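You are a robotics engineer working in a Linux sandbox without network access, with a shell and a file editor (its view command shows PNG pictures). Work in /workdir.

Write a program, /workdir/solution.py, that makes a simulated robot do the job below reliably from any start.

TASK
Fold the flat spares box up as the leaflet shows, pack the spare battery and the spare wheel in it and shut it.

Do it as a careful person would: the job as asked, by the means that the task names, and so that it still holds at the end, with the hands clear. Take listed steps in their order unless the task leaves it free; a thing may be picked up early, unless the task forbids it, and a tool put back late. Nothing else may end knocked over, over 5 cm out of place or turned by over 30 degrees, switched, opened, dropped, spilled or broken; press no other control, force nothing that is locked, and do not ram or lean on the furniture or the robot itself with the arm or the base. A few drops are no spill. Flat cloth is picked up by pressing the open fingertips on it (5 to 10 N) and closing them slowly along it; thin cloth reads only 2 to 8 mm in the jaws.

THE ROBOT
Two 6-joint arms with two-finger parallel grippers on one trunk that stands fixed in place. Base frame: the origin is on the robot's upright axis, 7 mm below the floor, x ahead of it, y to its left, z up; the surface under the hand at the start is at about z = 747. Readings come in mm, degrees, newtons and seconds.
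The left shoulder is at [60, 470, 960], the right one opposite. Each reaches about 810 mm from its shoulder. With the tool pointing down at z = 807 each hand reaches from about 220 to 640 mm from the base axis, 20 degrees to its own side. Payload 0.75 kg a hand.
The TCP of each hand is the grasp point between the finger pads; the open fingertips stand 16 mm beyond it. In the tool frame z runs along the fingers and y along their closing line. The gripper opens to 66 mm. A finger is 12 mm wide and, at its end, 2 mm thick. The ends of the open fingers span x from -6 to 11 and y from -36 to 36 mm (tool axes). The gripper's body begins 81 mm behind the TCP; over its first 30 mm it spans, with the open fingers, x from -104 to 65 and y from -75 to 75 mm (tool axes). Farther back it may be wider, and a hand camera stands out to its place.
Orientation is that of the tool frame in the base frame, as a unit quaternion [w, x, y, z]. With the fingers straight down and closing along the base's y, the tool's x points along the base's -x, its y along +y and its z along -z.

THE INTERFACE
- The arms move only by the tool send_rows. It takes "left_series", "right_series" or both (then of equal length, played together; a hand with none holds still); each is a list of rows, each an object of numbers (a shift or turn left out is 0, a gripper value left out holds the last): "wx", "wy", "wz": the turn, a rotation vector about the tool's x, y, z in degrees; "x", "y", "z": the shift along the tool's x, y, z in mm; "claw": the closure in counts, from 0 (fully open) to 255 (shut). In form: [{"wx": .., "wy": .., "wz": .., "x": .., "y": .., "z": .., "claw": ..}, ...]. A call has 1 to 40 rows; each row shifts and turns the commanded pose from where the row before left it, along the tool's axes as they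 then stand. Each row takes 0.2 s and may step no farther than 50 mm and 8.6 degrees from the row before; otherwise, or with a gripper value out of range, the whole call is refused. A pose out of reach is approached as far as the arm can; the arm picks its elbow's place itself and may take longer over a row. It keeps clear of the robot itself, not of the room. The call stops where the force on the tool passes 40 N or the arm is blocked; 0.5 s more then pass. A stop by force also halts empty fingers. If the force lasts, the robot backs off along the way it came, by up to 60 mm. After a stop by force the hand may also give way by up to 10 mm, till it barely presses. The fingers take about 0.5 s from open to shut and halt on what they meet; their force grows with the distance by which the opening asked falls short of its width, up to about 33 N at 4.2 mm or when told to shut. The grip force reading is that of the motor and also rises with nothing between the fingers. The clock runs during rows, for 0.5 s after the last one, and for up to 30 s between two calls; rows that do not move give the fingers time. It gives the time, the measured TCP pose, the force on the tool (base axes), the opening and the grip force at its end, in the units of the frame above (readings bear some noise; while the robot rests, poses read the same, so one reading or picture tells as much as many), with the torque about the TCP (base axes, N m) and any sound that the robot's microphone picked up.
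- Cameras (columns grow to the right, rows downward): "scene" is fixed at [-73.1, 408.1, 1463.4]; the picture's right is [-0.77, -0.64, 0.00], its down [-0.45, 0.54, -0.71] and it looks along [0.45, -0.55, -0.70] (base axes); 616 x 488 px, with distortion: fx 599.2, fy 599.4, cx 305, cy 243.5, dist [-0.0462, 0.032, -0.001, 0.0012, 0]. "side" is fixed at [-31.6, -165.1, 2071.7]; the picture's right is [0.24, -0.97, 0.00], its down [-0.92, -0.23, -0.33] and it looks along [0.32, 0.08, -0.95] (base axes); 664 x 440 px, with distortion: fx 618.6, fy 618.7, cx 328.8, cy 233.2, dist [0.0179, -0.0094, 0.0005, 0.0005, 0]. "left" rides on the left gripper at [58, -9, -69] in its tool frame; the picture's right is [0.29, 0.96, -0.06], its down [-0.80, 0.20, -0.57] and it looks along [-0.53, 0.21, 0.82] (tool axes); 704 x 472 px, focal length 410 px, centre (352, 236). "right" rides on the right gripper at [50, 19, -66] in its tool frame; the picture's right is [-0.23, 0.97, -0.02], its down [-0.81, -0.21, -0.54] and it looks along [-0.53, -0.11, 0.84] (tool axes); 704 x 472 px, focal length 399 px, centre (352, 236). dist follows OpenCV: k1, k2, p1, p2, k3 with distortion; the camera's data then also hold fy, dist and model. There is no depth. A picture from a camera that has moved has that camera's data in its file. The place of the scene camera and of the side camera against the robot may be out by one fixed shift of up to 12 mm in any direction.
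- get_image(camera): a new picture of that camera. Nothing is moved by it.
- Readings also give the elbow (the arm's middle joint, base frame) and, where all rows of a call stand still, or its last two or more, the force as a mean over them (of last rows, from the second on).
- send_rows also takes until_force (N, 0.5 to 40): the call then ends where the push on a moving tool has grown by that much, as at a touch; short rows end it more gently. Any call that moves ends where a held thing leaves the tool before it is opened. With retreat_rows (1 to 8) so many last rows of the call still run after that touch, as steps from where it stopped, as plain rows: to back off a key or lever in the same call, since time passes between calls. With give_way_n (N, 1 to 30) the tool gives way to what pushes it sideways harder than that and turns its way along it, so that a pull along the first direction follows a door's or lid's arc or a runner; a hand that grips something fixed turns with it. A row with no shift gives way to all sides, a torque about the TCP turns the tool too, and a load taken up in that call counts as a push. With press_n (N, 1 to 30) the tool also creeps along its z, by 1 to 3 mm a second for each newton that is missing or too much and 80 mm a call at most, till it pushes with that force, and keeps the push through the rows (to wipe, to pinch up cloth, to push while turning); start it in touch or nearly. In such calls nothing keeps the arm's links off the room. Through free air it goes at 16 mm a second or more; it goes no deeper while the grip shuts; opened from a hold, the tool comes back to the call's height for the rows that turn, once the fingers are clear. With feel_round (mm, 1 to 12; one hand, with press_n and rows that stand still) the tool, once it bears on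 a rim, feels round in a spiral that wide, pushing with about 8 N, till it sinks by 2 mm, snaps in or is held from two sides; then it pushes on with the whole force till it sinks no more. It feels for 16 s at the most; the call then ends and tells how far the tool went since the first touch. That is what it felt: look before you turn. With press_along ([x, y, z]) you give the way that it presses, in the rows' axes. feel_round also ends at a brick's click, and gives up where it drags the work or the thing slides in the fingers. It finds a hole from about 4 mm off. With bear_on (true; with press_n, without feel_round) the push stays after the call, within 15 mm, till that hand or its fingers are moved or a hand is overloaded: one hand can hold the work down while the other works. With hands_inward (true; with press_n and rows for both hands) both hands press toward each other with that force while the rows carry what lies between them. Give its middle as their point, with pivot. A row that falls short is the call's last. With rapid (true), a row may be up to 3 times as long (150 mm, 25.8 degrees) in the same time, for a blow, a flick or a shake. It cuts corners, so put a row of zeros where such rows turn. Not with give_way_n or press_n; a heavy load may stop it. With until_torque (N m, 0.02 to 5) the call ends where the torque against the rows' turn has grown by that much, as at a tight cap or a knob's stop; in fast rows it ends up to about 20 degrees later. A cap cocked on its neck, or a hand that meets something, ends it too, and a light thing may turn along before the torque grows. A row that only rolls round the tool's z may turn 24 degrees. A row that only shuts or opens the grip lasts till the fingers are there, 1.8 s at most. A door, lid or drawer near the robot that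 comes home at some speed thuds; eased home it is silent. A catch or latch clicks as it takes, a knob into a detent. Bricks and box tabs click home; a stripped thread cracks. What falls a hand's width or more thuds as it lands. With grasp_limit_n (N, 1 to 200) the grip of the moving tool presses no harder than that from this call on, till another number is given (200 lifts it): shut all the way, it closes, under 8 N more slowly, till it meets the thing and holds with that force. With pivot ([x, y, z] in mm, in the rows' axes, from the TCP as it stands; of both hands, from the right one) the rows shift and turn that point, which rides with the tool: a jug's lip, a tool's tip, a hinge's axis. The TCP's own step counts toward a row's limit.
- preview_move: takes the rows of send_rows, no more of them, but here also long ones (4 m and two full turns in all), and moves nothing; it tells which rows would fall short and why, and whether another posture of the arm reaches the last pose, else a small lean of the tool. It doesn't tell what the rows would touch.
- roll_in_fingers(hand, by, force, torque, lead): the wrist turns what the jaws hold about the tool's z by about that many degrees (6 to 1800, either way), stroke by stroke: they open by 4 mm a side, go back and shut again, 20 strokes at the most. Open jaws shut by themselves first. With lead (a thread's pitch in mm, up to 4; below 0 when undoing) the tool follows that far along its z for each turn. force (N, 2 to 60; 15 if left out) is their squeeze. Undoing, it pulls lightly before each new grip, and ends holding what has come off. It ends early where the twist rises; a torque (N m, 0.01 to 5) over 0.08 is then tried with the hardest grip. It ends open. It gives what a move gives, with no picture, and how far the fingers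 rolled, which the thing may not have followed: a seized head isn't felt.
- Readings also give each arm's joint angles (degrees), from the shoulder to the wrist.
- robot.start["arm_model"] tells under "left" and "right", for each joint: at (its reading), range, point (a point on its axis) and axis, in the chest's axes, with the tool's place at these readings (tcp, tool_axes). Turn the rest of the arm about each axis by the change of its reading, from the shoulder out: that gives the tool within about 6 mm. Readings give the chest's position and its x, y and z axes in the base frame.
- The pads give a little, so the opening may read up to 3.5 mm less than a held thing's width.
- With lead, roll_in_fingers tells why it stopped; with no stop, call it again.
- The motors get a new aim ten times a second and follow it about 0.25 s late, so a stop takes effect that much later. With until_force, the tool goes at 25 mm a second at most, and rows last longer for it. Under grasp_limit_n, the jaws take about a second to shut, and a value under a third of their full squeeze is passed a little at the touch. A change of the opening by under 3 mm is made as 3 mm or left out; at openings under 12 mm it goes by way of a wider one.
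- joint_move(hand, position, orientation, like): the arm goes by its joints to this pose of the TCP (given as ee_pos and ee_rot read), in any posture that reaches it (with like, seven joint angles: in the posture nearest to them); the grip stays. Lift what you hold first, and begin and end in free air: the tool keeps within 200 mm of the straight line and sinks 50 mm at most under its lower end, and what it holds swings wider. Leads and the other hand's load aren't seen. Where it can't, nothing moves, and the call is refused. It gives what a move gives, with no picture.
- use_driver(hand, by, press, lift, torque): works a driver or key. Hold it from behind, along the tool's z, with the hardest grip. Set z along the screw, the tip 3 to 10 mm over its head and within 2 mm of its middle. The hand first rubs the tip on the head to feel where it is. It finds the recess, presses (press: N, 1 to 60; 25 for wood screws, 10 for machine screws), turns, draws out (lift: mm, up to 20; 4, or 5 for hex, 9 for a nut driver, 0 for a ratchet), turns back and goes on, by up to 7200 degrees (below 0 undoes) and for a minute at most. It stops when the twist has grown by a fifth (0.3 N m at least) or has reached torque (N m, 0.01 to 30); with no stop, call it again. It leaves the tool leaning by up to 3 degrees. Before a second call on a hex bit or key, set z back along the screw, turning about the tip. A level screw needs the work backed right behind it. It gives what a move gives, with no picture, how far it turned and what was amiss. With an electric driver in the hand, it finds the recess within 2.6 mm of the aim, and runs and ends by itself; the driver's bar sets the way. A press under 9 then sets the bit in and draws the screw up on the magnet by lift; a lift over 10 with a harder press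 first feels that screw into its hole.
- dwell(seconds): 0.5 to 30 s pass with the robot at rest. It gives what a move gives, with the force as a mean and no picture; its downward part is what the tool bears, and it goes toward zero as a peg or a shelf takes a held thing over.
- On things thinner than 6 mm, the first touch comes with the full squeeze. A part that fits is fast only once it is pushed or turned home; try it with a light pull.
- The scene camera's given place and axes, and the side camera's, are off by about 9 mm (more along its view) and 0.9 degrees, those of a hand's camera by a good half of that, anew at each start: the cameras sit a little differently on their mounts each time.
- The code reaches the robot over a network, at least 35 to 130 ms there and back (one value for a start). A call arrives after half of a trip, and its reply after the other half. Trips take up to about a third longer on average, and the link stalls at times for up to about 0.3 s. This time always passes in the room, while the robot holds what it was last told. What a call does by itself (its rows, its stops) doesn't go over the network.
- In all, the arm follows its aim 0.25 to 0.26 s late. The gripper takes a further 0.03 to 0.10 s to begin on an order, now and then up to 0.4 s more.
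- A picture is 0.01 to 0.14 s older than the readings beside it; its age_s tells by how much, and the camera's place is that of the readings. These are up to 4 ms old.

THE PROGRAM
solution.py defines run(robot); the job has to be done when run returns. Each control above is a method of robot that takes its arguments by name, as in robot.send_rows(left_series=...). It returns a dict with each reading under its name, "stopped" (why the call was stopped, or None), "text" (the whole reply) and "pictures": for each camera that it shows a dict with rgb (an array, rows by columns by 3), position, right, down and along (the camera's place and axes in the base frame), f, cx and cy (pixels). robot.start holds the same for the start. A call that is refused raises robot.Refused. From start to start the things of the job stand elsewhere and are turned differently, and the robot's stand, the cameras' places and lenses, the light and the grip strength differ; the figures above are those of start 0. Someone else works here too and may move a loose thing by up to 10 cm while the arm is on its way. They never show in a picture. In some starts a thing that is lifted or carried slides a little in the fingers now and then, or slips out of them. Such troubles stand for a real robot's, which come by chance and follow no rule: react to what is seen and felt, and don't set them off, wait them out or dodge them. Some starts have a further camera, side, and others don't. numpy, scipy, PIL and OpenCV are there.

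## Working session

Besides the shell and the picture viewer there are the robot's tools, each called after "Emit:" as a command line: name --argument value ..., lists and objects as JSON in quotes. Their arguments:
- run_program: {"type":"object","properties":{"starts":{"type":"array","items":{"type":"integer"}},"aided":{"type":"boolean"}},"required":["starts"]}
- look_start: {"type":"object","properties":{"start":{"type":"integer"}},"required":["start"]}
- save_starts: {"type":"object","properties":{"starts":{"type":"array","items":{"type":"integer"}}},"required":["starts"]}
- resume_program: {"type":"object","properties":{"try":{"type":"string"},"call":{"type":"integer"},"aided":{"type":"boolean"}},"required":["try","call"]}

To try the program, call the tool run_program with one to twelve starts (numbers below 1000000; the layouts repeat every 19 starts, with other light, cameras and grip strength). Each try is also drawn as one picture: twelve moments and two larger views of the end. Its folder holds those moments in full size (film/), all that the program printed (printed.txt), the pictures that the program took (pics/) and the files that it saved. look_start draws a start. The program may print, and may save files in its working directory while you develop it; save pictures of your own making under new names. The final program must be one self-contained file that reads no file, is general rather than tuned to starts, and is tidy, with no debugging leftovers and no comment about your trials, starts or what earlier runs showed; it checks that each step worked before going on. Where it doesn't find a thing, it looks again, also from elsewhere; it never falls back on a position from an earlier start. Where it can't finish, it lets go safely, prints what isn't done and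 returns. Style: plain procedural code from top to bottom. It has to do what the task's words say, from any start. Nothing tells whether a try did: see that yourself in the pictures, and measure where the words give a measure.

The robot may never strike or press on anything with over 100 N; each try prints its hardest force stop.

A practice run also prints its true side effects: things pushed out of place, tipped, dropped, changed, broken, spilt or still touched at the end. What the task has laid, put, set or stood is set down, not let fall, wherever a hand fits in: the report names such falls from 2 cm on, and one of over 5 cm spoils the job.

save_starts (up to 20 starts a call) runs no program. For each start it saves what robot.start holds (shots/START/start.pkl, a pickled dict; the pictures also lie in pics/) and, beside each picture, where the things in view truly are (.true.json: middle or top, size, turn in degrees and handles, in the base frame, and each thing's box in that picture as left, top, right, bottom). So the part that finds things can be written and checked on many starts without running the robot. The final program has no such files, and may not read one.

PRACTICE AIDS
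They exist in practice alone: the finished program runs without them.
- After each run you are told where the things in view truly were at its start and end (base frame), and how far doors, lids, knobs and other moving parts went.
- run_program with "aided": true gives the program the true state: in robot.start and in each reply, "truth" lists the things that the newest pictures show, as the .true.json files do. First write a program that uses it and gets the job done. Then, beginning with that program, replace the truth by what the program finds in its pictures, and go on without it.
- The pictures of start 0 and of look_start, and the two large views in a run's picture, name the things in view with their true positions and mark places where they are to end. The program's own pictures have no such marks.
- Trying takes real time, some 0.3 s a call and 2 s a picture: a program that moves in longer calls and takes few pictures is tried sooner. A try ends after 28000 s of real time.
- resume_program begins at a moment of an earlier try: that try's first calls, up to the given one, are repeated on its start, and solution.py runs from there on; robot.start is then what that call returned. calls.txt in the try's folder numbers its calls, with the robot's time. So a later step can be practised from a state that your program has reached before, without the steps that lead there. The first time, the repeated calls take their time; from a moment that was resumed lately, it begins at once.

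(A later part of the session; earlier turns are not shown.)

View /workdir/runs/074_start108/film.png

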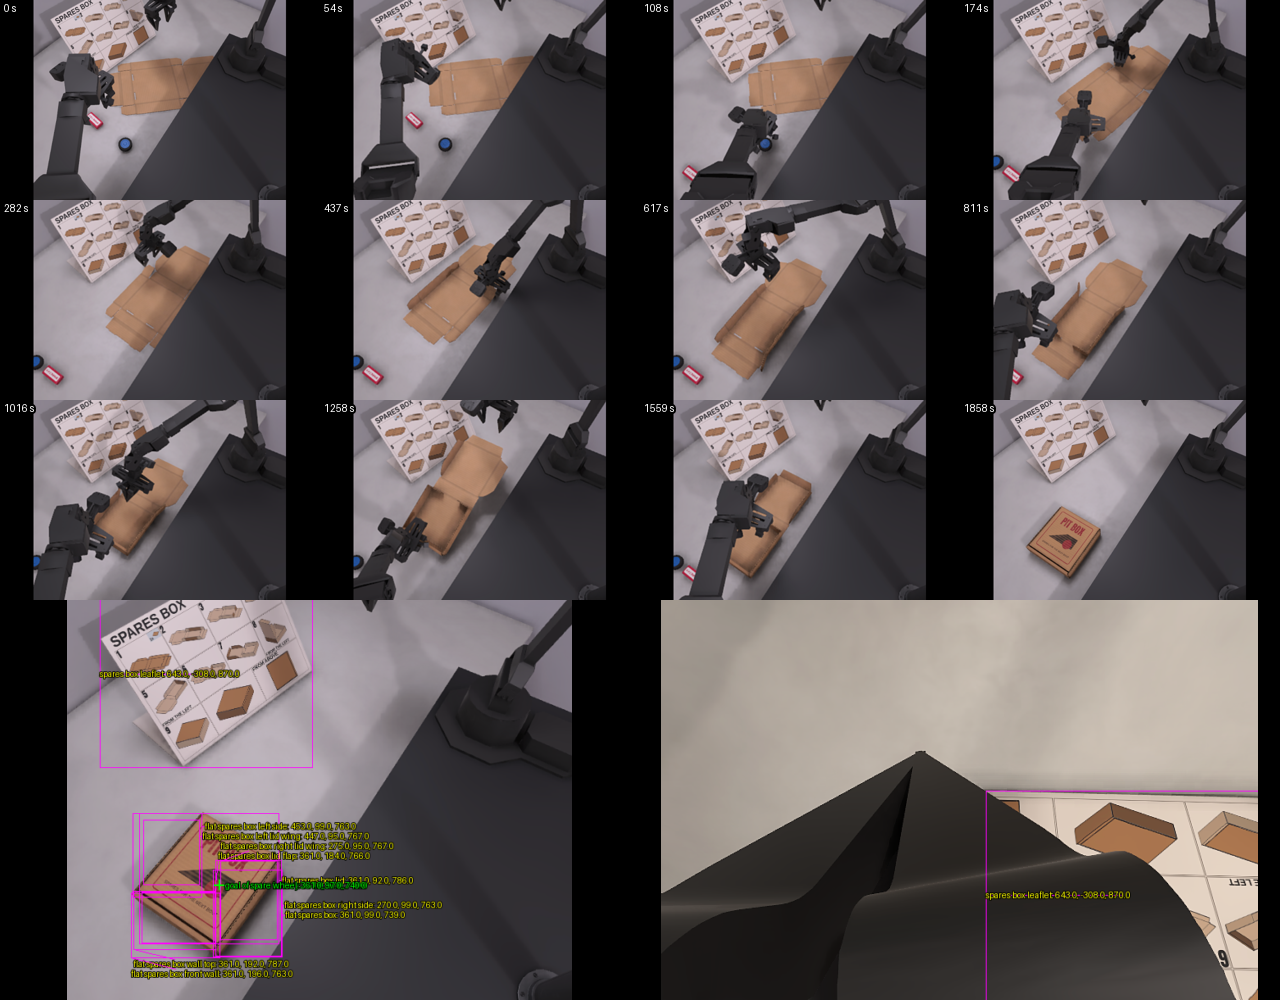

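View /workdir/runs/074_start109/film.png

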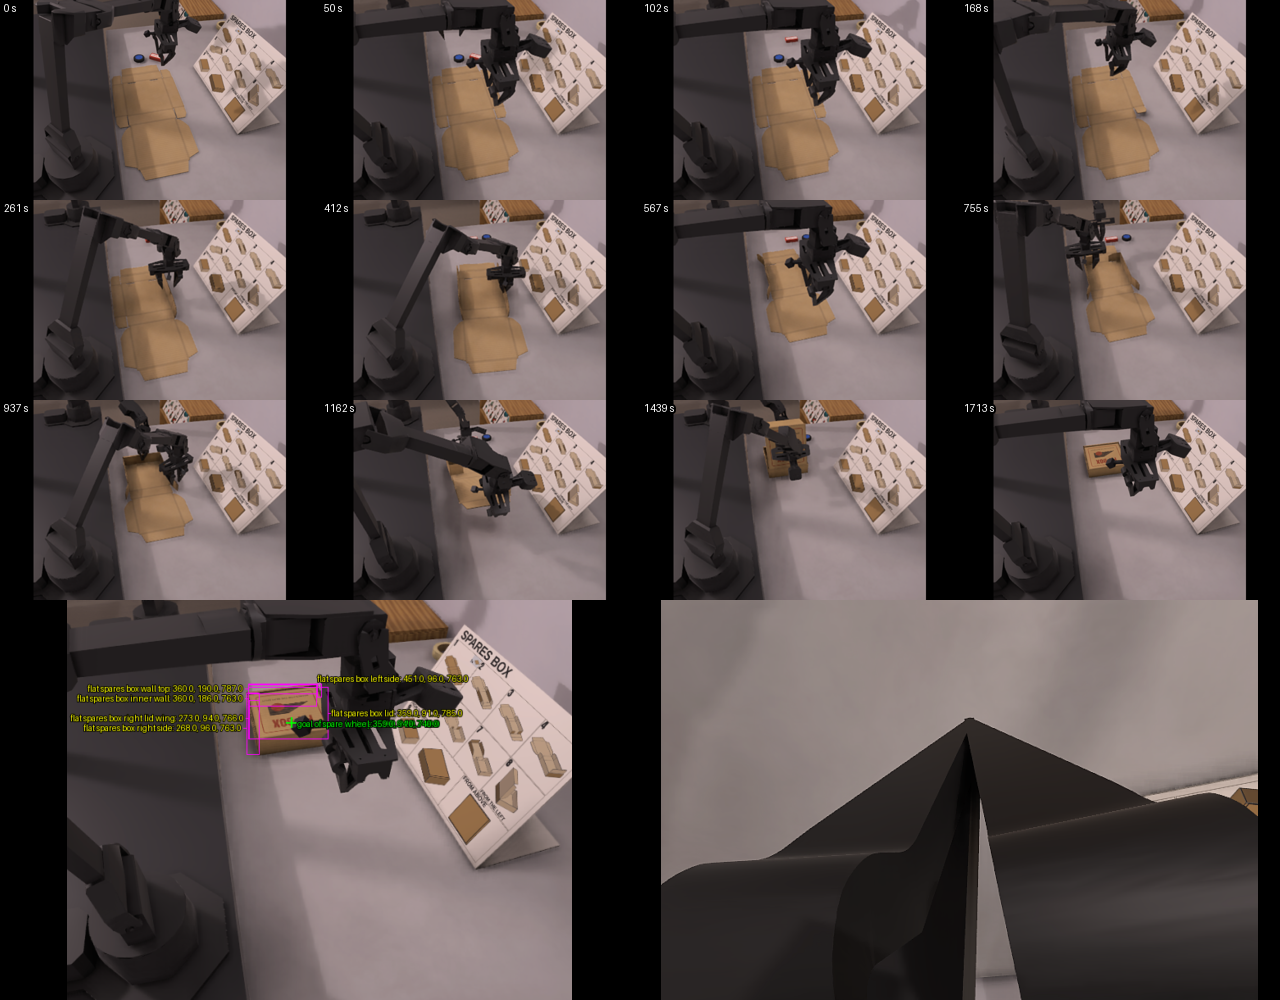

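```bash
cd /workdir && md5sum runs/074_start108/solution.py && cat runs/074_start108/printed.txt; echo ----; cat runs/074_start109/printed.txt; echo ---; grep -n -i "stop" runs/074_start108/calls.txt | cut -c1-260 | head -30
```

```text
3bf32bca9246ca2aeab4c22f51dc0771  runs/074_start108/solution.py
Trying to roll and lock the front wall: stopped in row 2 (left hand): the force on the tool passed its limit at 40 N (the readings are from after the stop); the commanded pose is now the measured one.
The box is folded, packed and shut.
----
Trying to pack the battery: stopped in row 5 (left hand): the held thing left the tool; the commanded pose is now the measured one.
The box is folded, packed and shut.
---
```

Emit:
run_program --starts '[110,111,112,113,114,115,116,117,118]'

```text
start 110: the program ran to its end; ended at 1776 s after 824 calls; force stops 0; side effects: none; picture: runs/075_start110/film.png
truly, at the start (base frame, mm): flat spares box middle [326.0, -178.0, 741.0], turned 175.0 degrees; spare battery middle [430.0, 103.0, 749.0], turned -42.0 degrees; flat spares box inside top [326.0, -179.0, 742.0], turned 175.0 degrees; spare wheel middle [293.0, 127.0, 748.0], turned -95.0 degrees; flat spares box inner wall middle [342.0, -3.0, 741.0], turned to 0.0 degrees (shut 90.0, open 0.0); flat spares box left back ear middle [430.0, -308.0, 741.0], turned to 0.0 degrees (shut 90.0, open 0.0); flat spares box wall top middle [339.0, -30.0, 741.0], turned to -0.0 degrees (shut 90.0, open 0.0); flat spares box back wall middle [315.0, -298.0, 741.0], turned to -0.0 degrees (shut 90.0, open 0.0); flat spares box front wall middle [337.0, -58.0, 741.0], turned to -0.0 degrees (shut 90.0, open 0.0); flat spares box left side middle [441.0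, -188.0, 741.0], turned to 0.0 degrees (shut 90.0, open 0.0); flat spares box left lid wing middle [409.0, -426.0, 741.0], turned to 0.0 degrees (shut 90.0, open 0.0); flat spares box right front ear middle [222.0, -45.0, 741.0], turned to -0.0 degrees (shut 90.0, open 0.0); flat spares box lid middle [304.0, -413.0, 741.0], turned to 0.0 degrees (shut 90.0, open 0.0); flat spares box left front ear middle [452.0, -66.0, 741.0], turned to -0.0 degrees (shut 90.0, open 0.0); flat spares box right back ear middle [200.0, -287.0, 741.0], turned to 0.0 degrees (shut 90.0, open 0.0); spares box leaflet middle [645.0, -188.0, 872.0], turned -110.0 degrees
truly, at the end (base frame, mm): flat spares box middle [354.0, 98.0, 741.0], turned 180.0 degrees; spare battery middle [381.0, 119.0, 752.0], turned 0.0 degrees; flat spares box inside top [354.0, 97.0, 742.0], turned 180.0 degrees; spare wheel middle [327.0, 64.0, 751.0], turned -87.0 degrees; flat spares box wall top middle [354.0, 192.0, 789.0], turned to 89.1 degrees (shut 90.0, open 0.0); flat spares box front wall middle [354.0, 195.0, 765.0], turned to 89.4 degrees (shut 90.0, open 0.0); flat spares box inner wall middle [354.0, 188.0, 765.0], turned to 90.1 degrees (shut 90.0, open 0.0); flat spares box right front ear middle [292.0, 192.0, 765.0], turned to 89.6 degrees (shut 90.0, open 0.0); flat spares box lid flap middle [354.0, 184.0, 766.0], turned to 86.2 degrees (shut 90.0, open 0.0); flat spares box left front ear middle [417.0, 192.0, 765.0], turned to 89.6 degrees (shut 90.0, open 0.0); flat spares box lid middle [354.0, 91.0, 787.0], turned to 93.5 degrees (shut 90.0, open 0.0); flat spares box right lid wing middle [268.0, 94.0, 768.0], turned to 91.7 degrees (shut 90.0, open 0.0); flat spares box right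 side middle [262.0, 98.0, 765.0], turned to 89.5 degrees (shut 90.0, open 0.0); flat spares box left lid wing middle [439.0, 94.0, 769.0], turned to 95.6 degrees (shut 90.0, open 0.0); flat spares box left side middle [446.0, 98.0, 765.0], turned to 89.5 degrees (shut 90.0, open 0.0); spares box leaflet middle [648.0, -189.0, 872.0], turned -109.0 degrees
truly, parts that move: flat spares box inner wall turns from 90 (shut) to 0 (open) degrees: 0 at the start, 0 to 109 on the way, 90.1 at the end; flat spares box left back ear turns from 90 (shut) to 0 (open) degrees: 0 at the start, -43.8 to 155.4 on the way, 89.7 at the end; flat spares box wall top turns from 90 (shut) to 0 (open) degrees: -0 at the start, -0 to 97.2 on the way, 89.1 at the end; flat spares box back wall turns from 90 (shut) to 0 (open) degrees: -0 at the start, -6.2 to 90.5 on the way, 87.5 at the end; flat spares box front wall turns from 90 (shut) to 0 (open) degrees: -0 at the start, -0 to 90.5 on the way, 89.4 at the end; flat spares box left side turns from 90 (shut) to 0 (open) degrees: 0 at the start, -0.1 to 150.5 on the way, 89.5 at the end; flat spares box left lid wing turns from 90 (shut) to 0 (open) degrees: 0 at the start, 0 to 160.2 on the way, 95.6 at the end; flat spares box right front ear turns from 90 (shut) to 0 (open) degrees: -0 at the start, -51.3 to 143.7 on the way, 89.6 at the end
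Trying to pack the wheel: the left hand has no hold of the wheel.
The box is folded, packed and shut.

start 111: the program ran to its end; ended at 1703 s after 824 calls; force stops 0; side effects: none; picture: runs/075_start111/film.png
truly, at the start (base frame, mm): flat spares box middle [284.0, -156.0, 745.0], turned 179.0 degrees; spare battery middle [373.0, 132.0, 753.0], turned 13.0 degrees; flat spares box inside top [283.0, -157.0, 746.0], turned 179.0 degrees; spare wheel middle [281.0, 101.0, 753.0], turned -122.0 degrees; flat spares box inner wall middle [288.0, 19.0, 745.0], turned to 0.0 degrees (shut 90.0, open 0.0); flat spares box wall top middle [287.0, -8.0, 745.0], turned to -0.0 degrees (shut 90.0, open 0.0); flat spares box front wall middle [287.0, -35.0, 745.0], turned to -0.0 degrees (shut 90.0, open 0.0); flat spares box left front ear middle [402.0, -36.0, 745.0], turned to -0.0 degrees (shut 90.0, open 0.0); flat spares box left side middle [399.0, -159.0, 745.0], turned to 0.0 degrees (shut 90.0, open 0.0); flat spares box back wall middle [280.0, -276.0, 745.0], turned to -0.0 degrees (shut 90.0, open 0.0); flat spares box left back ear middle [396.0, -279.0, 745.0], turned to 0.0 degrees (shut 90.0, open 0.0); flat spares box right side middle [168.0, -153.0, 745.0], turned to -0.0 degrees (shut 90.0, open 0.0); flat spares box right front ear middle [171.0, -30.0, 745.0], turned to -0.0 degrees (shut 90.0, open 0.0); flat spares box lid middle [277.0, -392.0, 745.0], turned to 0.0 degrees (shut 90.0, open 0.0); flat spares box left lid wing middle [383.0, -398.0, 745.0], turned to 0.0 degrees (shut 90.0, open 0.0); flat spares box right lid wing middle [172.0, -392.0, 745.0], turned to 0.0 degrees (shut 90.0, open 0.0)
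truly, at the end (base frame, mm): flat spares box middle [355.0, 102.0, 745.0], turned 180.0 degrees; spare battery middle [380.0, 122.0, 756.0], turned 0.0 degrees; flat spares box inside top [355.0, 100.0, 746.0], turned 180.0 degrees; spare wheel middle [323.0, 65.0, 756.0], turned -121.0 degrees; flat spares box wall top middle [356.0, 195.0, 793.0], turned to 86.7 degrees (shut 90.0, open 0.0); flat spares box front wall middle [356.0, 199.0, 769.0], turned to 89.5 degrees (shut 90.0, open 0.0); flat spares box lid flap middle [356.0, 188.0, 773.0], turned to 88.2 degrees (shut 90.0, open 0.0); flat spares box inner wall middle [356.0, 192.0, 769.0], turned to 93.8 degrees (shut 90.0, open 0.0); flat spares box left front ear middle [418.0, 195.0, 769.0], turned to 89.6 degrees (shut 90.0, open 0.0); flat spares box lid middle [355.0, 97.0, 793.0], turned to 90.5 degrees (shut 90.0, open 0.0); spares box leaflet middle [655.0, -278.0, 876.0], turned -95.0 degrees; flat spares box right lid wing middle [269.0, 100.0, 774.0], turned to 91.5 degrees (shut 90.0, open 0.0); flat spares box right side middle [264.0, 102.0, 769.0], turned to 89.1 degrees (shut 90.0, open 0.0); flat spares box left lid wing middle [442.0, 99.0, 774.0], turned to 92.5 degrees (shut 90.0, open 0.0); flat spares box left side middle [447.0, 101.0, 769.0], turned to 89.6 degrees (shut 90.0, open 0.0)
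truly, parts that move: flat spares box inner wall turns from 90 (shut) to 0 (open) degrees: 0 at the start, 0 to 110 on the way, 93.8 at the end; flat spares box wall top turns from 90 (shut) to 0 (open) degrees: -0 at the start, -0.1 to 97.5 on the way, 86.7 at the end; flat spares box front wall turns from 90 (shut) to 0 (open) degrees: -0 at the start, -0.1 to 90.5 on the way, 89.5 at the end; flat spares box left front ear turns from 90 (shut) to 0 (open) degrees: -0 at the start, -54 to 155 on the way, 89.6 at the end; flat spares box left side turns from 90 (shut) to 0 (open) degrees: 0 at the start, -0.1 to 153.5 on the way, 89.6 at the end; flat spares box back wall turns from 90 (shut) to 0 (open) degrees: -0 at the start, -6.5 to 90.5 on the way, 89.6 at the end; flat spares box left back ear turns from 90 (shut) to 0 (open) degrees: 0 at the start, -53.8 to 155.1 on the way, 90.2 at the end; flat spares box right side turns from 90 (shut) to 0 (open) degrees: -0 at the start, -1.7 to 148.5 on the way, 89.1 at the end
The box is folded, packed and shut.

start 112: the program ran to its end; ended at 1694 s after 819 calls; force stops 0; side effects: none; picture: runs/075_start112/film.png
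truly, at the start (base frame, mm): flat spares box middle [326.0, -220.0, 746.0], turned 174.0 degrees; spare battery middle [397.0, 127.0, 754.0], turned 10.0 degrees; flat spares box inside top [326.0, -222.0, 748.0], turned 174.0 degrees; spare wheel middle [291.0, 127.0, 754.0], turned -79.0 degrees; spares box leaflet middle [591.0, -304.0, 877.0], turned -91.0 degrees; flat spares box left back ear middle [428.0, -352.0, 746.0], turned to 0.0 degrees (shut 90.0, open 0.0); flat spares box left side middle [441.0, -232.0, 746.0], turned to 0.0 degrees (shut 90.0, open 0.0); flat spares box back wall middle [313.0, -340.0, 746.0], turned to -0.0 degrees (shut 90.0, open 0.0); flat spares box left lid wing middle [406.0, -470.0, 746.0], turned to 0.0 degrees (shut 90.0, open 0.0); flat spares box inner wall middle [345.0, -46.0, 746.0], turned to 0.0 degrees (shut 90.0, open 0.0); flat spares box lid middle [301.0, -455.0, 746.0], turned to 0.0 degrees (shut 90.0, open 0.0); flat spares box wall top middle [342.0, -73.0, 746.0], turned to -0.0 degrees (shut 90.0, open 0.0); flat spares box right front ear middle [224.0, -86.0, 746.0], turned to -0.0 degrees (shut 90.0, open 0.0); flat spares box front wall middle [339.0, -100.0, 746.0], turned to -0.0 degrees (shut 90.0, open 0.0); flat spares box left front ear middle [454.0, -111.0, 746.0], turned to -0.0 degrees (shut 90.0, open 0.0); flat spares box right back ear middle [199.0, -327.0, 746.0], turned to 0.0 degrees (shut 90.0, open 0.0)
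truly, at the end (base frame, mm): flat spares box middle [359.0, 104.0, 746.0], turned -180.0 degrees; spare battery middle [382.0, 123.0, 757.0], turned 0.0 degrees; flat spares box inside top [359.0, 102.0, 748.0], turned -180.0 degrees; spare wheel middle [328.0, 69.0, 757.0], turned -79.0 degrees; flat spares box wall top middle [358.0, 197.0, 794.0], turned to 89.1 degrees (shut 90.0, open 0.0); spares box leaflet middle [596.0, -304.0, 877.0], turned -91.0 degrees; flat spares box front wall middle [358.0, 201.0, 770.0], turned to 89.4 degrees (shut 90.0, open 0.0); flat spares box inner wall middle [358.0, 193.0, 771.0], turned to 90.0 degrees (shut 90.0, open 0.0); flat spares box lid flap middle [358.0, 189.0, 774.0], turned to 86.9 degrees (shut 90.0, open 0.0); flat spares box right front ear middle [296.0, 197.0, 771.0], turned to 89.6 degrees (shut 90.0, open 0.0); flat spares box left front ear middle [421.0, 197.0, 771.0], turned to 89.6 degrees (shut 90.0, open 0.0); flat spares box lid middle [359.0, 97.0, 794.0], turned to 92.7 degrees (shut 90.0, open 0.0); flat spares box right lid wing middle [273.0, 99.0, 775.0], turned to 93.5 degrees (shut 90.0, open 0.0); flat spares box right side middle [267.0, 103.0, 770.0], turned to 89.5 degrees (shut 90.0, open 0.0); flat spares box left lid wing middle [444.0, 100.0, 775.0], turned to 96.4 degrees (shut 90.0, open 0.0); flat spares box left side middle [450.0, 104.0, 770.0], turned to 89.5 degrees (shut 90.0, open 0.0)
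truly, parts that move: flat spares box left back ear turns from 90 (shut) to 0 (open) degrees: 0 at the start, -70.6 to 152.8 on the way, 89.6 at the end; flat spares box left side turns from 90 (shut) to 0 (open) degrees: 0 at the start, -1.6 to 158.4 on the way, 89.5 at the end; flat spares box back wall turns from 90 (shut) to 0 (open) degrees: -0 at the start, -8.7 to 90.5 on the way, 87.4 at the end; flat spares box left lid wing turns from 90 (shut) to 0 (open) degrees: 0 at the start, -0.4 to 161.2 on the way, 96.4 at the end; flat spares box inner wall turns from 90 (shut) to 0 (open) degrees: 0 at the start, 0 to 109.9 on the way, 90 at the end; flat spares box lid turns from 90 (shut) to 0 (open) degrees: 0 at the start, -5 to 92.7 on the way, 92.7 at the end; flat spares box wall top turns from 90 (shut) to 0 (open) degrees: -0 at the start, -0.2 to 97.6 on the way, 89.1 at the end; flat spares box right front ear turns from 90 (shut) to 0 (open) degrees: -0 at the start, -52.7 to 145.3 on the way, 89.6 at the end
The box is folded, packed and shut.

start 113: the program ran to its end; ended at 1759 s after 835 calls; force stops 0; side effects: none; picture: runs/075_start113/film.png
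truly, at the start (base frame, mm): flat spares box middle [296.0, -127.0, 736.0], turned -165.0 degrees; spare battery middle [380.0, 94.0, 744.0], turned 1.0 degrees; flat spares box inside top [296.0, -129.0, 737.0], turned -165.0 degrees; spare wheel middle [256.0, 103.0, 744.0], turned -113.0 degrees; flat spares box back wall middle [327.0, -244.0, 736.0], turned to -0.0 degrees (shut 90.0, open 0.0); flat spares box left back ear middle [438.0, -214.0, 736.0], turned to 0.0 degrees (shut 90.0, open 0.0); flat spares box left side middle [407.0, -98.0, 736.0], turned to 0.0 degrees (shut 90.0, open 0.0); flat spares box lid middle [356.0, -356.0, 736.0], turned to 0.0 degrees (shut 90.0, open 0.0); flat spares box left lid wing middle [460.0, -332.0, 736.0], turned to 0.0 degrees (shut 90.0, open 0.0); flat spares box right back ear middle [215.0, -273.0, 736.0], turned to 0.0 degrees (shut 90.0, open 0.0); flat spares box inner wall middle [251.0, 42.0, 736.0], turned to 0.0 degrees (shut 90.0, open 0.0); flat spares box right side middle [184.0, -157.0, 736.0], turned to 0.0 degrees (shut 90.0, open 0.0); flat spares box wall top middle [258.0, 16.0, 736.0], turned to -0.0 degrees (shut 90.0, open 0.0); spares box leaflet middle [629.0, -129.0, 867.0], turned -87.0 degrees; flat spares box front wall middle [265.0, -11.0, 736.0], turned to -0.0 degrees (shut 90.0, open 0.0); flat spares box right lid wing middle [255.0, -386.0, 736.0], turned to 0.0 degrees (shut 90.0, open 0.0)
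truly, at the end (base frame, mm): flat spares box middle [353.0, 105.0, 736.0], turned -179.0 degrees; spare battery middle [379.0, 128.0, 747.0], turned 2.0 degrees; flat spares box inside top [353.0, 103.0, 737.0], turned -179.0 degrees; spare wheel middle [323.0, 69.0, 747.0], turned -113.0 degrees; flat spares box wall top middle [352.0, 198.0, 784.0], turned to 87.6 degrees (shut 90.0, open 0.0); flat spares box front wall middle [352.0, 202.0, 760.0], turned to 89.4 degrees (shut 90.0, open 0.0); flat spares box inner wall middle [352.0, 194.0, 761.0], turned to 91.5 degrees (shut 90.0, open 0.0); flat spares box lid flap middle [352.0, 190.0, 764.0], turned to 86.9 degrees (shut 90.0, open 0.0); flat spares box left front ear middle [414.0, 199.0, 760.0], turned to 89.6 degrees (shut 90.0, open 0.0); flat spares box lid middle [353.0, 98.0, 784.0], turned to 92.7 degrees (shut 90.0, open 0.0); flat spares box right lid wing middle [266.0, 99.0, 765.0], turned to 91.1 degrees (shut 90.0, open 0.0); flat spares box right side middle [261.0, 103.0, 760.0], turned to 89.4 degrees (shut 90.0, open 0.0); flat spares box left lid wing middle [439.0, 102.0, 765.0], turned to 92.8 degrees (shut 90.0, open 0.0); flat spares box left side middle [445.0, 106.0, 760.0], turned to 89.5 degrees (shut 90.0, open 0.0)
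truly, parts that move: flat spares box back wall turns from 90 (shut) to 0 (open) degrees: -0 at the start, -10.2 to 90.6 on the way, 87.4 at the end; flat spares box left back ear turns from 90 (shut) to 0 (open) degrees: 0 at the start, -53.1 to 154.8 on the way, 89.9 at the end; flat spares box left side turns from 90 (shut) to 0 (open) degrees: 0 at the start, 0 to 153.1 on the way, 89.5 at the end; flat spares box lid turns from 90 (shut) to 0 (open) degrees: 0 at the start, -5.3 to 92.7 on the way, 92.7 at the end; flat spares box left lid wing turns from 90 (shut) to 0 (open) degrees: 0 at the start, 0 to 155.4 on the way, 92.8 at the end; flat spares box right back ear turns from 90 (shut) to 0 (open) degrees: 0 at the start, -40.8 to 155.8 on the way, 90 at the end; flat spares box inner wall turns from 90 (shut) to 0 (open) degrees: 0 at the start, 0 to 110.5 on the way, 91.5 at the end; flat spares box right side turns from 90 (shut) to 0 (open) degrees: 0 at the start, -1.7 to 149.6 on the way, 89.4 at the end
Trying to clear a place for folding: the left hand has no hold of the battery.
The box is folded, packed and shut.

start 114: the program ran to its end; ended at 1716 s after 815 calls; force stops 0; side effects: none; picture: runs/075_start114/film.png
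truly, at the start (base frame, mm): flat spares box middle [379.0, -110.0, 748.0], turned 171.0 degrees; spare battery middle [469.0, 117.0, 756.0], turned -18.0 degrees; flat spares box inside top [378.0, -112.0, 750.0], turned 171.0 degrees; spare wheel middle [322.0, 185.0, 756.0], turned -71.0 degrees; flat spares box inner wall middle [407.0, 63.0, 748.0], turned to 0.0 degrees (shut 90.0, open 0.0); flat spares box right front ear middle [285.0, 29.0, 748.0], turned to -0.0 degrees (shut 90.0, open 0.0); flat spares box wall top middle [403.0, 36.0, 748.0], turned to -0.0 degrees (shut 90.0, open 0.0); flat spares box front wall middle [398.0, 9.0, 748.0], turned to -0.0 degrees (shut 90.0, open 0.0); flat spares box back wall middle [359.0, -229.0, 748.0], turned to -0.0 degrees (shut 90.0, open 0.0); flat spares box left back ear middle [473.0, -248.0, 748.0], turned to 0.0 degrees (shut 90.0, open 0.0); flat spares box right back ear middle [245.0, -210.0, 748.0], turned to 0.0 degrees (shut 90.0, open 0.0); spares box leaflet middle [592.0, -300.0, 879.0], turned -98.0 degrees; flat spares box lid middle [340.0, -343.0, 748.0], turned to 0.0 degrees (shut 90.0, open 0.0); flat spares box left side middle [493.0, -129.0, 748.0], turned to 0.0 degrees (shut 90.0, open 0.0); flat spares box right side middle [265.0, -91.0, 748.0], turned to 0.0 degrees (shut 90.0, open 0.0); flat spares box left lid wing middle [444.0, -364.0, 748.0], turned to 0.0 degrees (shut 90.0, open 0.0)
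truly, at the end (base frame, mm): flat spares box middle [356.0, 106.0, 748.0], turned -179.0 degrees; spare battery middle [382.0, 126.0, 759.0], turned 0.0 degrees; flat spares box inside top [356.0, 104.0, 750.0], turned -179.0 degrees; spare wheel middle [328.0, 71.0, 759.0], turned -70.0 degrees; flat spares box wall top middle [355.0, 199.0, 796.0], turned to 87.4 degrees (shut 90.0, open 0.0); spares box leaflet middle [594.0, -300.0, 879.0], turned -97.0 degrees; flat spares box front wall middle [355.0, 203.0, 772.0], turned to 89.4 degrees (shut 90.0, open 0.0); flat spares box inner wall middle [355.0, 195.0, 773.0], turned to 91.7 degrees (shut 90.0, open 0.0); flat spares box lid flap middle [355.0, 191.0, 776.0], turned to 87.3 degrees (shut 90.0, open 0.0); flat spares box right front ear middle [292.0, 198.0, 773.0], turned to 89.6 degrees (shut 90.0, open 0.0); flat spares box left front ear middle [417.0, 200.0, 773.0], turned to 89.6 degrees (shut 90.0, open 0.0); flat spares box lid middle [356.0, 99.0, 796.0], turned to 92.4 degrees (shut 90.0, open 0.0); flat spares box right lid wing middle [270.0, 101.0, 777.0], turned to 91.2 degrees (shut 90.0, open 0.0); flat spares box right side middle [264.0, 104.0, 772.0], turned to 89.2 degrees (shut 90.0, open 0.0); flat spares box left lid wing middle [443.0, 104.0, 777.0], turned to 91.6 degrees (shut 90.0, open 0.0); flat spares box left side middle [448.0, 107.0, 772.0], turned to 89.2 degrees (shut 90.0, open 0.0)
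truly, parts that move: flat spares box inner wall turns from 90 (shut) to 0 (open) degrees: 0 at the start, 0 to 110 on the way, 91.7 at the end; flat spares box right front ear turns from 90 (shut) to 0 (open) degrees: -0 at the start, -46.9 to 143.6 on the way, 89.6 at the end; flat spares box wall top turns from 90 (shut) to 0 (open) degrees: -0 at the start, -0.1 to 97.5 on the way, 87.4 at the end; flat spares box front wall turns from 90 (shut) to 0 (open) degrees: -0 at the start, -0.4 to 90.5 on the way, 89.4 at the end; flat spares box back wall turns from 90 (shut) to 0 (open) degrees: -0 at the start, -6.9 to 90.6 on the way, 87.8 at the end; flat spares box left back ear turns from 90 (shut) to 0 (open) degrees: 0 at the start, -47.2 to 155.4 on the way, 90.2 at the end; flat spares box right back ear turns from 90 (shut) to 0 (open) degrees: 0 at the start, -47.1 to 153.7 on the way, 89.9 at the end; flat spares box lid turns from 90 (shut) to 0 (open) degrees: 0 at the start, -5 to 92.4 on the way, 92.4 at the end
The box is folded, packed and shut.

start 115: the program ran to its end; ended at 1748 s after 816 calls; force stops 0; side effects: none; picture: runs/075_start115/film.png
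truly, at the start (base frame, mm): flat spares box middle [404.0, -110.0, 735.0], turned -154.0 degrees; spare battery middle [478.0, 206.0, 743.0], turned 7.0 degrees; flat spares box inside top [405.0, -112.0, 736.0], turned -154.0 degrees; spare wheel middle [369.0, 152.0, 743.0], turned -85.0 degrees; flat spares box right side middle [300.0, -161.0, 735.0], turned to 0.0 degrees (shut 90.0, open 0.0); flat spares box right back ear middle [353.0, -269.0, 735.0], turned to 0.0 degrees (shut 90.0, open 0.0); flat spares box back wall middle [457.0, -219.0, 735.0], turned to -0.0 degrees (shut 90.0, open 0.0); flat spares box inner wall middle [327.0, 47.0, 735.0], turned to 0.0 degrees (shut 90.0, open 0.0); flat spares box wall top middle [339.0, 23.0, 735.0], turned to -0.0 degrees (shut 90.0, open 0.0); flat spares box right lid wing middle [415.0, -372.0, 735.0], turned to 0.0 degrees (shut 90.0, open 0.0); flat spares box right front ear middle [246.0, -51.0, 735.0], turned to -0.0 degrees (shut 90.0, open 0.0); flat spares box lid middle [508.0, -322.0, 735.0], turned to 0.0 degrees (shut 90.0, open 0.0); flat spares box left side middle [508.0, -59.0, 735.0], turned to 0.0 degrees (shut 90.0, open 0.0); flat spares box left back ear middle [561.0, -167.0, 735.0], turned to 0.0 degrees (shut 90.0, open 0.0); flat spares box front wall middle [351.0, -2.0, 735.0], turned to -0.0 degrees (shut 90.0, open 0.0); flat spares box left front ear middle [454.0, 51.0, 735.0], turned to -0.0 degrees (shut 90.0, open 0.0)
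truly, at the end (base frame, mm): flat spares box middle [354.0, 104.0, 735.0], turned -179.0 degrees; spare battery middle [379.0, 127.0, 746.0], turned 1.0 degrees; flat spares box inside top [354.0, 102.0, 736.0], turned -179.0 degrees; spare wheel middle [325.0, 67.0, 746.0], turned -85.0 degrees; flat spares box wall top middle [352.0, 197.0, 783.0], turned to 86.3 degrees (shut 90.0, open 0.0); flat spares box front wall middle [352.0, 200.0, 759.0], turned to 89.4 degrees (shut 90.0, open 0.0); flat spares box inner wall middle [352.0, 193.0, 760.0], turned to 92.8 degrees (shut 90.0, open 0.0); flat spares box lid flap middle [352.0, 190.0, 763.0], turned to 89.0 degrees (shut 90.0, open 0.0); flat spares box right front ear middle [290.0, 196.0, 759.0], turned to 89.6 degrees (shut 90.0, open 0.0); flat spares box left front ear middle [415.0, 198.0, 759.0], turned to 89.6 degrees (shut 90.0, open 0.0); flat spares box lid middle [354.0, 98.0, 783.0], turned to 91.0 degrees (shut 90.0, open 0.0); flat spares box right lid wing middle [267.0, 100.0, 764.0], turned to 91.7 degrees (shut 90.0, open 0.0); flat spares box right side middle [262.0, 102.0, 759.0], turned to 89.2 degrees (shut 90.0, open 0.0); flat spares box left lid wing middle [440.0, 102.0, 764.0], turned to 92.2 degrees (shut 90.0, open 0.0); flat spares box left side middle [445.0, 105.0, 759.0], turned to 89.2 degrees (shut 90.0, open 0.0)
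truly, parts that move: flat spares box right side turns from 90 (shut) to 0 (open) degrees: 0 at the start, -1.8 to 151.5 on the way, 89.2 at the end; flat spares box right back ear turns from 90 (shut) to 0 (open) degrees: 0 at the start, -47.8 to 151.5 on the way, 89.8 at the end; flat spares box back wall turns from 90 (shut) to 0 (open) degrees: -0 at the start, -6.8 to 90.5 on the way, 89.2 at the end; flat spares box inner wall turns from 90 (shut) to 0 (open) degrees: 0 at the start, 0 to 109.3 on the way, 92.8 at the end; flat spares box wall top turns from 90 (shut) to 0 (open) degrees: -0 at the start, -0.1 to 97.4 on the way, 86.3 at the end; flat spares box right lid wing turns from 90 (shut) to 0 (open) degrees: 0 at the start, 0 to 153.3 on the way, 91.7 at the end; flat spares box right front ear turns from 90 (shut) to 0 (open) degrees: -0 at the start, -47.8 to 147.4 on the way, 89.6 at the end; flat spares box lid turns from 90 (shut) to 0 (open) degrees: 0 at the start, -5 to 91 on the way, 91 at the end
The box is folded, packed and shut.

start 116: the program ran to its end; ended at 1697 s after 816 calls; force stops 0; side effects: none; picture: runs/075_start116/film.png
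truly, at the start (base frame, mm): flat spares box middle [464.0, -113.0, 743.0], turned -167.0 degrees; spare battery middle [395.0, 226.0, 751.0], turned -21.0 degrees; flat spares box inside top [465.0, -115.0, 744.0], turned -167.0 degrees; spare wheel middle [477.0, 269.0, 751.0], turned -88.0 degrees; flat spares box right side middle [352.0, -138.0, 743.0], turned to 0.0 degrees (shut 90.0, open 0.0); flat spares box inner wall middle [426.0, 58.0, 743.0], turned to 0.0 degrees (shut 90.0, open 0.0); flat spares box right front ear middle [325.0, -19.0, 743.0], turned to -0.0 degrees (shut 90.0, open 0.0); flat spares box wall top middle [432.0, 32.0, 743.0], turned to -0.0 degrees (shut 90.0, open 0.0); flat spares box front wall middle [438.0, 5.0, 743.0], turned to -0.0 degrees (shut 90.0, open 0.0); flat spares box right back ear middle [378.0, -256.0, 743.0], turned to 0.0 degrees (shut 90.0, open 0.0); flat spares box left front ear middle [550.0, 32.0, 743.0], turned to -0.0 degrees (shut 90.0, open 0.0); flat spares box back wall middle [491.0, -231.0, 743.0], turned to -0.0 degrees (shut 90.0, open 0.0); flat spares box right lid wing middle [414.0, -370.0, 743.0], turned to 0.0 degrees (shut 90.0, open 0.0)
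truly, at the end (base frame, mm): flat spares box middle [353.0, 102.0, 743.0], turned -179.0 degrees; spare battery middle [378.0, 123.0, 754.0], turned 2.0 degrees; flat spares box inside top [353.0, 100.0, 744.0], turned -179.0 degrees; spare wheel middle [323.0, 67.0, 754.0], turned -88.0 degrees; flat spares box wall top middle [351.0, 196.0, 791.0], turned to 87.7 degrees (shut 90.0, open 0.0); flat spares box front wall middle [351.0, 199.0, 767.0], turned to 89.4 degrees (shut 90.0, open 0.0); flat spares box inner wall middle [351.0, 192.0, 768.0], turned to 91.4 degrees (shut 90.0, open 0.0); flat spares box lid flap middle [351.0, 187.0, 771.0], turned to 87.0 degrees (shut 90.0, open 0.0); flat spares box right front ear middle [289.0, 194.0, 767.0], turned to 89.6 degrees (shut 90.0, open 0.0); flat spares box left front ear middle [414.0, 197.0, 767.0], turned to 89.6 degrees (shut 90.0, open 0.0); flat spares box lid middle [354.0, 95.0, 791.0], turned to 92.7 degrees (shut 90.0, open 0.0); flat spares box right lid wing middle [267.0, 96.0, 772.0], turned to 92.0 degrees (shut 90.0, open 0.0); flat spares box right side middle [262.0, 100.0, 767.0], turned to 89.2 degrees (shut 90.0, open 0.0); flat spares box left lid wing middle [440.0, 100.0, 772.0], turned to 92.6 degrees (shut 90.0, open 0.0); flat spares box left side middle [445.0, 104.0, 767.0], turned to 89.5 degrees (shut 90.0, open 0.0)
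truly, parts that move: flat spares box right side turns from 90 (shut) to 0 (open) degrees: 0 at the start, -1.6 to 147.4 on the way, 89.2 at the end; flat spares box inner wall turns from 90 (shut) to 0 (open) degrees: 0 at the start, 0 to 109.4 on the way, 91.4 at the end; flat spares box right front ear turns from 90 (shut) to 0 (open) degrees: -0 at the start, -31.2 to 147.9 on the way, 89.6 at the end; flat spares box wall top turns from 90 (shut) to 0 (open) degrees: -0 at the start, -0 to 97.3 on the way, 87.7 at the end; flat spares box front wall turns from 90 (shut) to 0 (open) degrees: -0 at the start, -0.2 to 90.5 on the way, 89.4 at the end; flat spares box right back ear turns from 90 (shut) to 0 (open) degrees: 0 at the start, -32.2 to 155.8 on the way, 90.6 at the end; flat spares box left front ear turns from 90 (shut) to 0 (open) degrees: -0 at the start, -58.8 to 155.2 on the way, 89.6 at the end; flat spares box back wall turns from 90 (shut) to 0 (open) degrees: -0 at the start, -8.1 to 90.6 on the way, 87.5 at the end
The box is folded, packed and shut.

start 117: the program ran to its end; ended at 1735 s after 821 calls; force stops 0; side effects: none; picture: runs/075_start117/film.png
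truly, at the start (base frame, mm): flat spares box middle [343.0, -90.0, 742.0], turned -165.0 degrees; spare battery middle [507.0, 170.0, 750.0], turned 16.0 degrees; flat spares box inside top [343.0, -91.0, 743.0], turned -165.0 degrees; spare wheel middle [349.0, 189.0, 749.0], turned -78.0 degrees; flat spares box back wall middle [374.0, -206.0, 742.0], turned to -0.0 degrees (shut 90.0, open 0.0); flat spares box right side middle [231.0, -119.0, 742.0], turned to 0.0 degrees (shut 90.0, open 0.0); flat spares box right back ear middle [262.0, -235.0, 742.0], turned to 0.0 degrees (shut 90.0, open 0.0); flat spares box inner wall middle [298.0, 80.0, 742.0], turned to 0.0 degrees (shut 90.0, open 0.0); flat spares box left side middle [455.0, -60.0, 742.0], turned to 0.0 degrees (shut 90.0, open 0.0); flat spares box left front ear middle [423.0, 58.0, 742.0], turned to -0.0 degrees (shut 90.0, open 0.0); flat spares box wall top middle [305.0, 54.0, 742.0], turned to -0.0 degrees (shut 90.0, open 0.0); flat spares box front wall middle [312.0, 27.0, 742.0], turned to -0.0 degrees (shut 90.0, open 0.0); flat spares box left back ear middle [485.0, -176.0, 742.0], turned to 0.0 degrees (shut 90.0, open 0.0); flat spares box right front ear middle [200.0, -1.0, 742.0], turned to -0.0 degrees (shut 90.0, open 0.0); flat spares box lid middle [403.0, -318.0, 742.0], turned to 0.0 degrees (shut 90.0, open 0.0); flat spares box right lid wing middle [302.0, -348.0, 742.0], turned to 0.0 degrees (shut 90.0, open 0.0)
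truly, at the end (base frame, mm): flat spares box middle [358.0, 104.0, 742.0], turned -180.0 degrees; spare battery middle [382.0, 123.0, 753.0], turned -1.0 degrees; flat spares box inside top [358.0, 102.0, 743.0], turned -180.0 degrees; spare wheel middle [328.0, 67.0, 752.0], turned -78.0 degrees; flat spares box wall top middle [357.0, 198.0, 790.0], turned to 90.2 degrees (shut 90.0, open 0.0); flat spares box front wall middle [357.0, 201.0, 766.0], turned to 89.4 degrees (shut 90.0, open 0.0); flat spares box inner wall middle [357.0, 194.0, 766.0], turned to 89.0 degrees (shut 90.0, open 0.0); flat spares box lid flap middle [357.0, 189.0, 769.0], turned to 86.8 degrees (shut 90.0, open 0.0); flat spares box right front ear middle [295.0, 197.0, 766.0], turned to 89.6 degrees (shut 90.0, open 0.0); flat spares box left front ear middle [420.0, 198.0, 766.0], turned to 89.6 degrees (shut 90.0, open 0.0); flat spares box lid middle [358.0, 97.0, 789.0], turned to 92.8 degrees (shut 90.0, open 0.0); flat spares box right lid wing middle [272.0, 100.0, 771.0], turned to 93.3 degrees (shut 90.0, open 0.0); flat spares box right side middle [266.0, 104.0, 766.0], turned to 89.6 degrees (shut 90.0, open 0.0); flat spares box left lid wing middle [443.0, 100.0, 771.0], turned to 96.3 degrees (shut 90.0, open 0.0); flat spares box left side middle [449.0, 104.0, 766.0], turned to 89.7 degrees (shut 90.0, open 0.0)
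truly, parts that move: flat spares box back wall turns from 90 (shut) to 0 (open) degrees: -0 at the start, -10.8 to 90.5 on the way, 87.4 at the end; flat spares box right side turns from 90 (shut) to 0 (open) degrees: 0 at the start, -1.7 to 152.5 on the way, 89.6 at the end; flat spares box right back ear turns from 90 (shut) to 0 (open) degrees: 0 at the start, -51.6 to 151.2 on the way, 89.6 at the end; flat spares box inner wall turns from 90 (shut) to 0 (open) degrees: 0 at the start, 0 to 109.1 on the way, 89 at the end; flat spares box left side turns from 90 (shut) to 0 (open) degrees: 0 at the start, -1.6 to 157.8 on the way, 89.7 at the end; flat spares box left front ear turns from 90 (shut) to 0 (open) degrees: -0 at the start, -69 to 154.4 on the way, 89.6 at the end; flat spares box wall top turns from 90 (shut) to 0 (open) degrees: -0 at the start, -0.1 to 97.7 on the way, 90.2 at the end; flat spares box front wall turns from 90 (shut) to 0 (open) degrees: -0 at the start, -0.3 to 90.5 on the way, 89.4 at the end
The box is folded, packed and shut.

start 118: the program ran to its end; ended at 1754 s after 821 calls; force stops 0; side effects: none; picture: runs/075_start118/film.png
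truly, at the start (base frame, mm): flat spares box middle [385.0, -94.0, 744.0], turned 161.0 degrees; spare battery middle [505.0, 164.0, 752.0], turned -36.0 degrees; flat spares box inside top [384.0, -96.0, 745.0], turned 161.0 degrees; spare wheel middle [340.0, 167.0, 751.0], turned -67.0 degrees; flat spares box inner wall middle [441.0, 72.0, 744.0], turned to 0.0 degrees (shut 90.0, open 0.0); flat spares box wall top middle [432.0, 46.0, 744.0], turned to -0.0 degrees (shut 90.0, open 0.0); flat spares box right front ear middle [314.0, 59.0, 744.0], turned to -0.0 degrees (shut 90.0, open 0.0); flat spares box front wall middle [423.0, 20.0, 744.0], turned to -0.0 degrees (shut 90.0, open 0.0); flat spares box left front ear middle [533.0, -15.0, 744.0], turned to -0.0 degrees (shut 90.0, open 0.0); flat spares box back wall middle [346.0, -209.0, 744.0], turned to -0.0 degrees (shut 90.0, open 0.0); flat spares box right side middle [275.0, -57.0, 744.0], turned to 0.0 degrees (shut 90.0, open 0.0); flat spares box right back ear middle [237.0, -171.0, 744.0], turned to 0.0 degrees (shut 90.0, open 0.0); flat spares box left back ear middle [456.0, -245.0, 744.0], turned to 0.0 degrees (shut 90.0, open 0.0); flat spares box left side middle [494.0, -131.0, 744.0], turned to 0.0 degrees (shut 90.0, open 0.0); flat spares box lid middle [309.0, -318.0, 744.0], turned to 0.0 degrees (shut 90.0, open 0.0); flat spares box right lid wing middle [208.0, -288.0, 744.0], turned to 0.0 degrees (shut 90.0, open 0.0)
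truly, at the end (base frame, mm): flat spares box middle [359.0, 101.0, 744.0], turned -179.0 degrees; spare battery middle [385.0, 122.0, 755.0], turned 1.0 degrees; flat spares box inside top [359.0, 99.0, 745.0], turned -179.0 degrees; spare wheel middle [330.0, 66.0, 754.0], turned -66.0 degrees; flat spares box wall top middle [357.0, 194.0, 792.0], turned to 89.0 degrees (shut 90.0, open 0.0); flat spares box front wall middle [357.0, 197.0, 768.0], turned to 89.4 degrees (shut 90.0, open 0.0); flat spares box inner wall middle [357.0, 190.0, 768.0], turned to 90.1 degrees (shut 90.0, open 0.0); flat spares box right front ear middle [295.0, 193.0, 768.0], turned to 89.6 degrees (shut 90.0, open 0.0); flat spares box lid flap middle [357.0, 187.0, 766.0], turned to 88.1 degrees (shut 90.0, open 0.0); flat spares box left front ear middle [420.0, 195.0, 768.0], turned to 89.6 degrees (shut 90.0, open 0.0); flat spares box lid middle [359.0, 96.0, 788.0], turned to 92.1 degrees (shut 90.0, open 0.0); flat spares box right lid wing middle [272.0, 96.0, 770.0], turned to 89.4 degrees (shut 90.0, open 0.0); flat spares box right side middle [267.0, 99.0, 768.0], turned to 89.4 degrees (shut 90.0, open 0.0); flat spares box left lid wing middle [446.0, 100.0, 770.0], turned to 90.1 degrees (shut 90.0, open 0.0); flat spares box left side middle [451.0, 102.0, 768.0], turned to 89.4 degrees (shut 90.0, open 0.0)
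truly, parts that move: flat spares box inner wall turns from 90 (shut) to 0 (open) degrees: 0 at the start, 0 to 109.2 on the way, 90.1 at the end; flat spares box wall top turns from 90 (shut) to 0 (open) degrees: -0 at the start, -0.1 to 97.6 on the way, 89 at the end; flat spares box right front ear turns from 90 (shut) to 0 (open) degrees: -0 at the start, -32.9 to 147.9 on the way, 89.6 at the end; flat spares box front wall turns from 90 (shut) to 0 (open) degrees: -0 at the start, -0.1 to 90.5 on the way, 89.4 at the end; flat spares box left front ear turns from 90 (shut) to 0 (open) degrees: -0 at the start, -46.4 to 155.1 on the way, 89.6 at the end; flat spares box back wall turns from 90 (shut) to 0 (open) degrees: -0 at the start, -13 to 90.5 on the way, 90 at the end; flat spares box right side turns from 90 (shut) to 0 (open) degrees: 0 at the start, -1.7 to 147.8 on the way, 89.4 at the end; flat spares box right back ear turns from 90 (shut) to 0 (open) degrees: 0 at the start, -34.1 to 154.1 on the way, 89.6 at the end
The box is folded, packed and shut.
```

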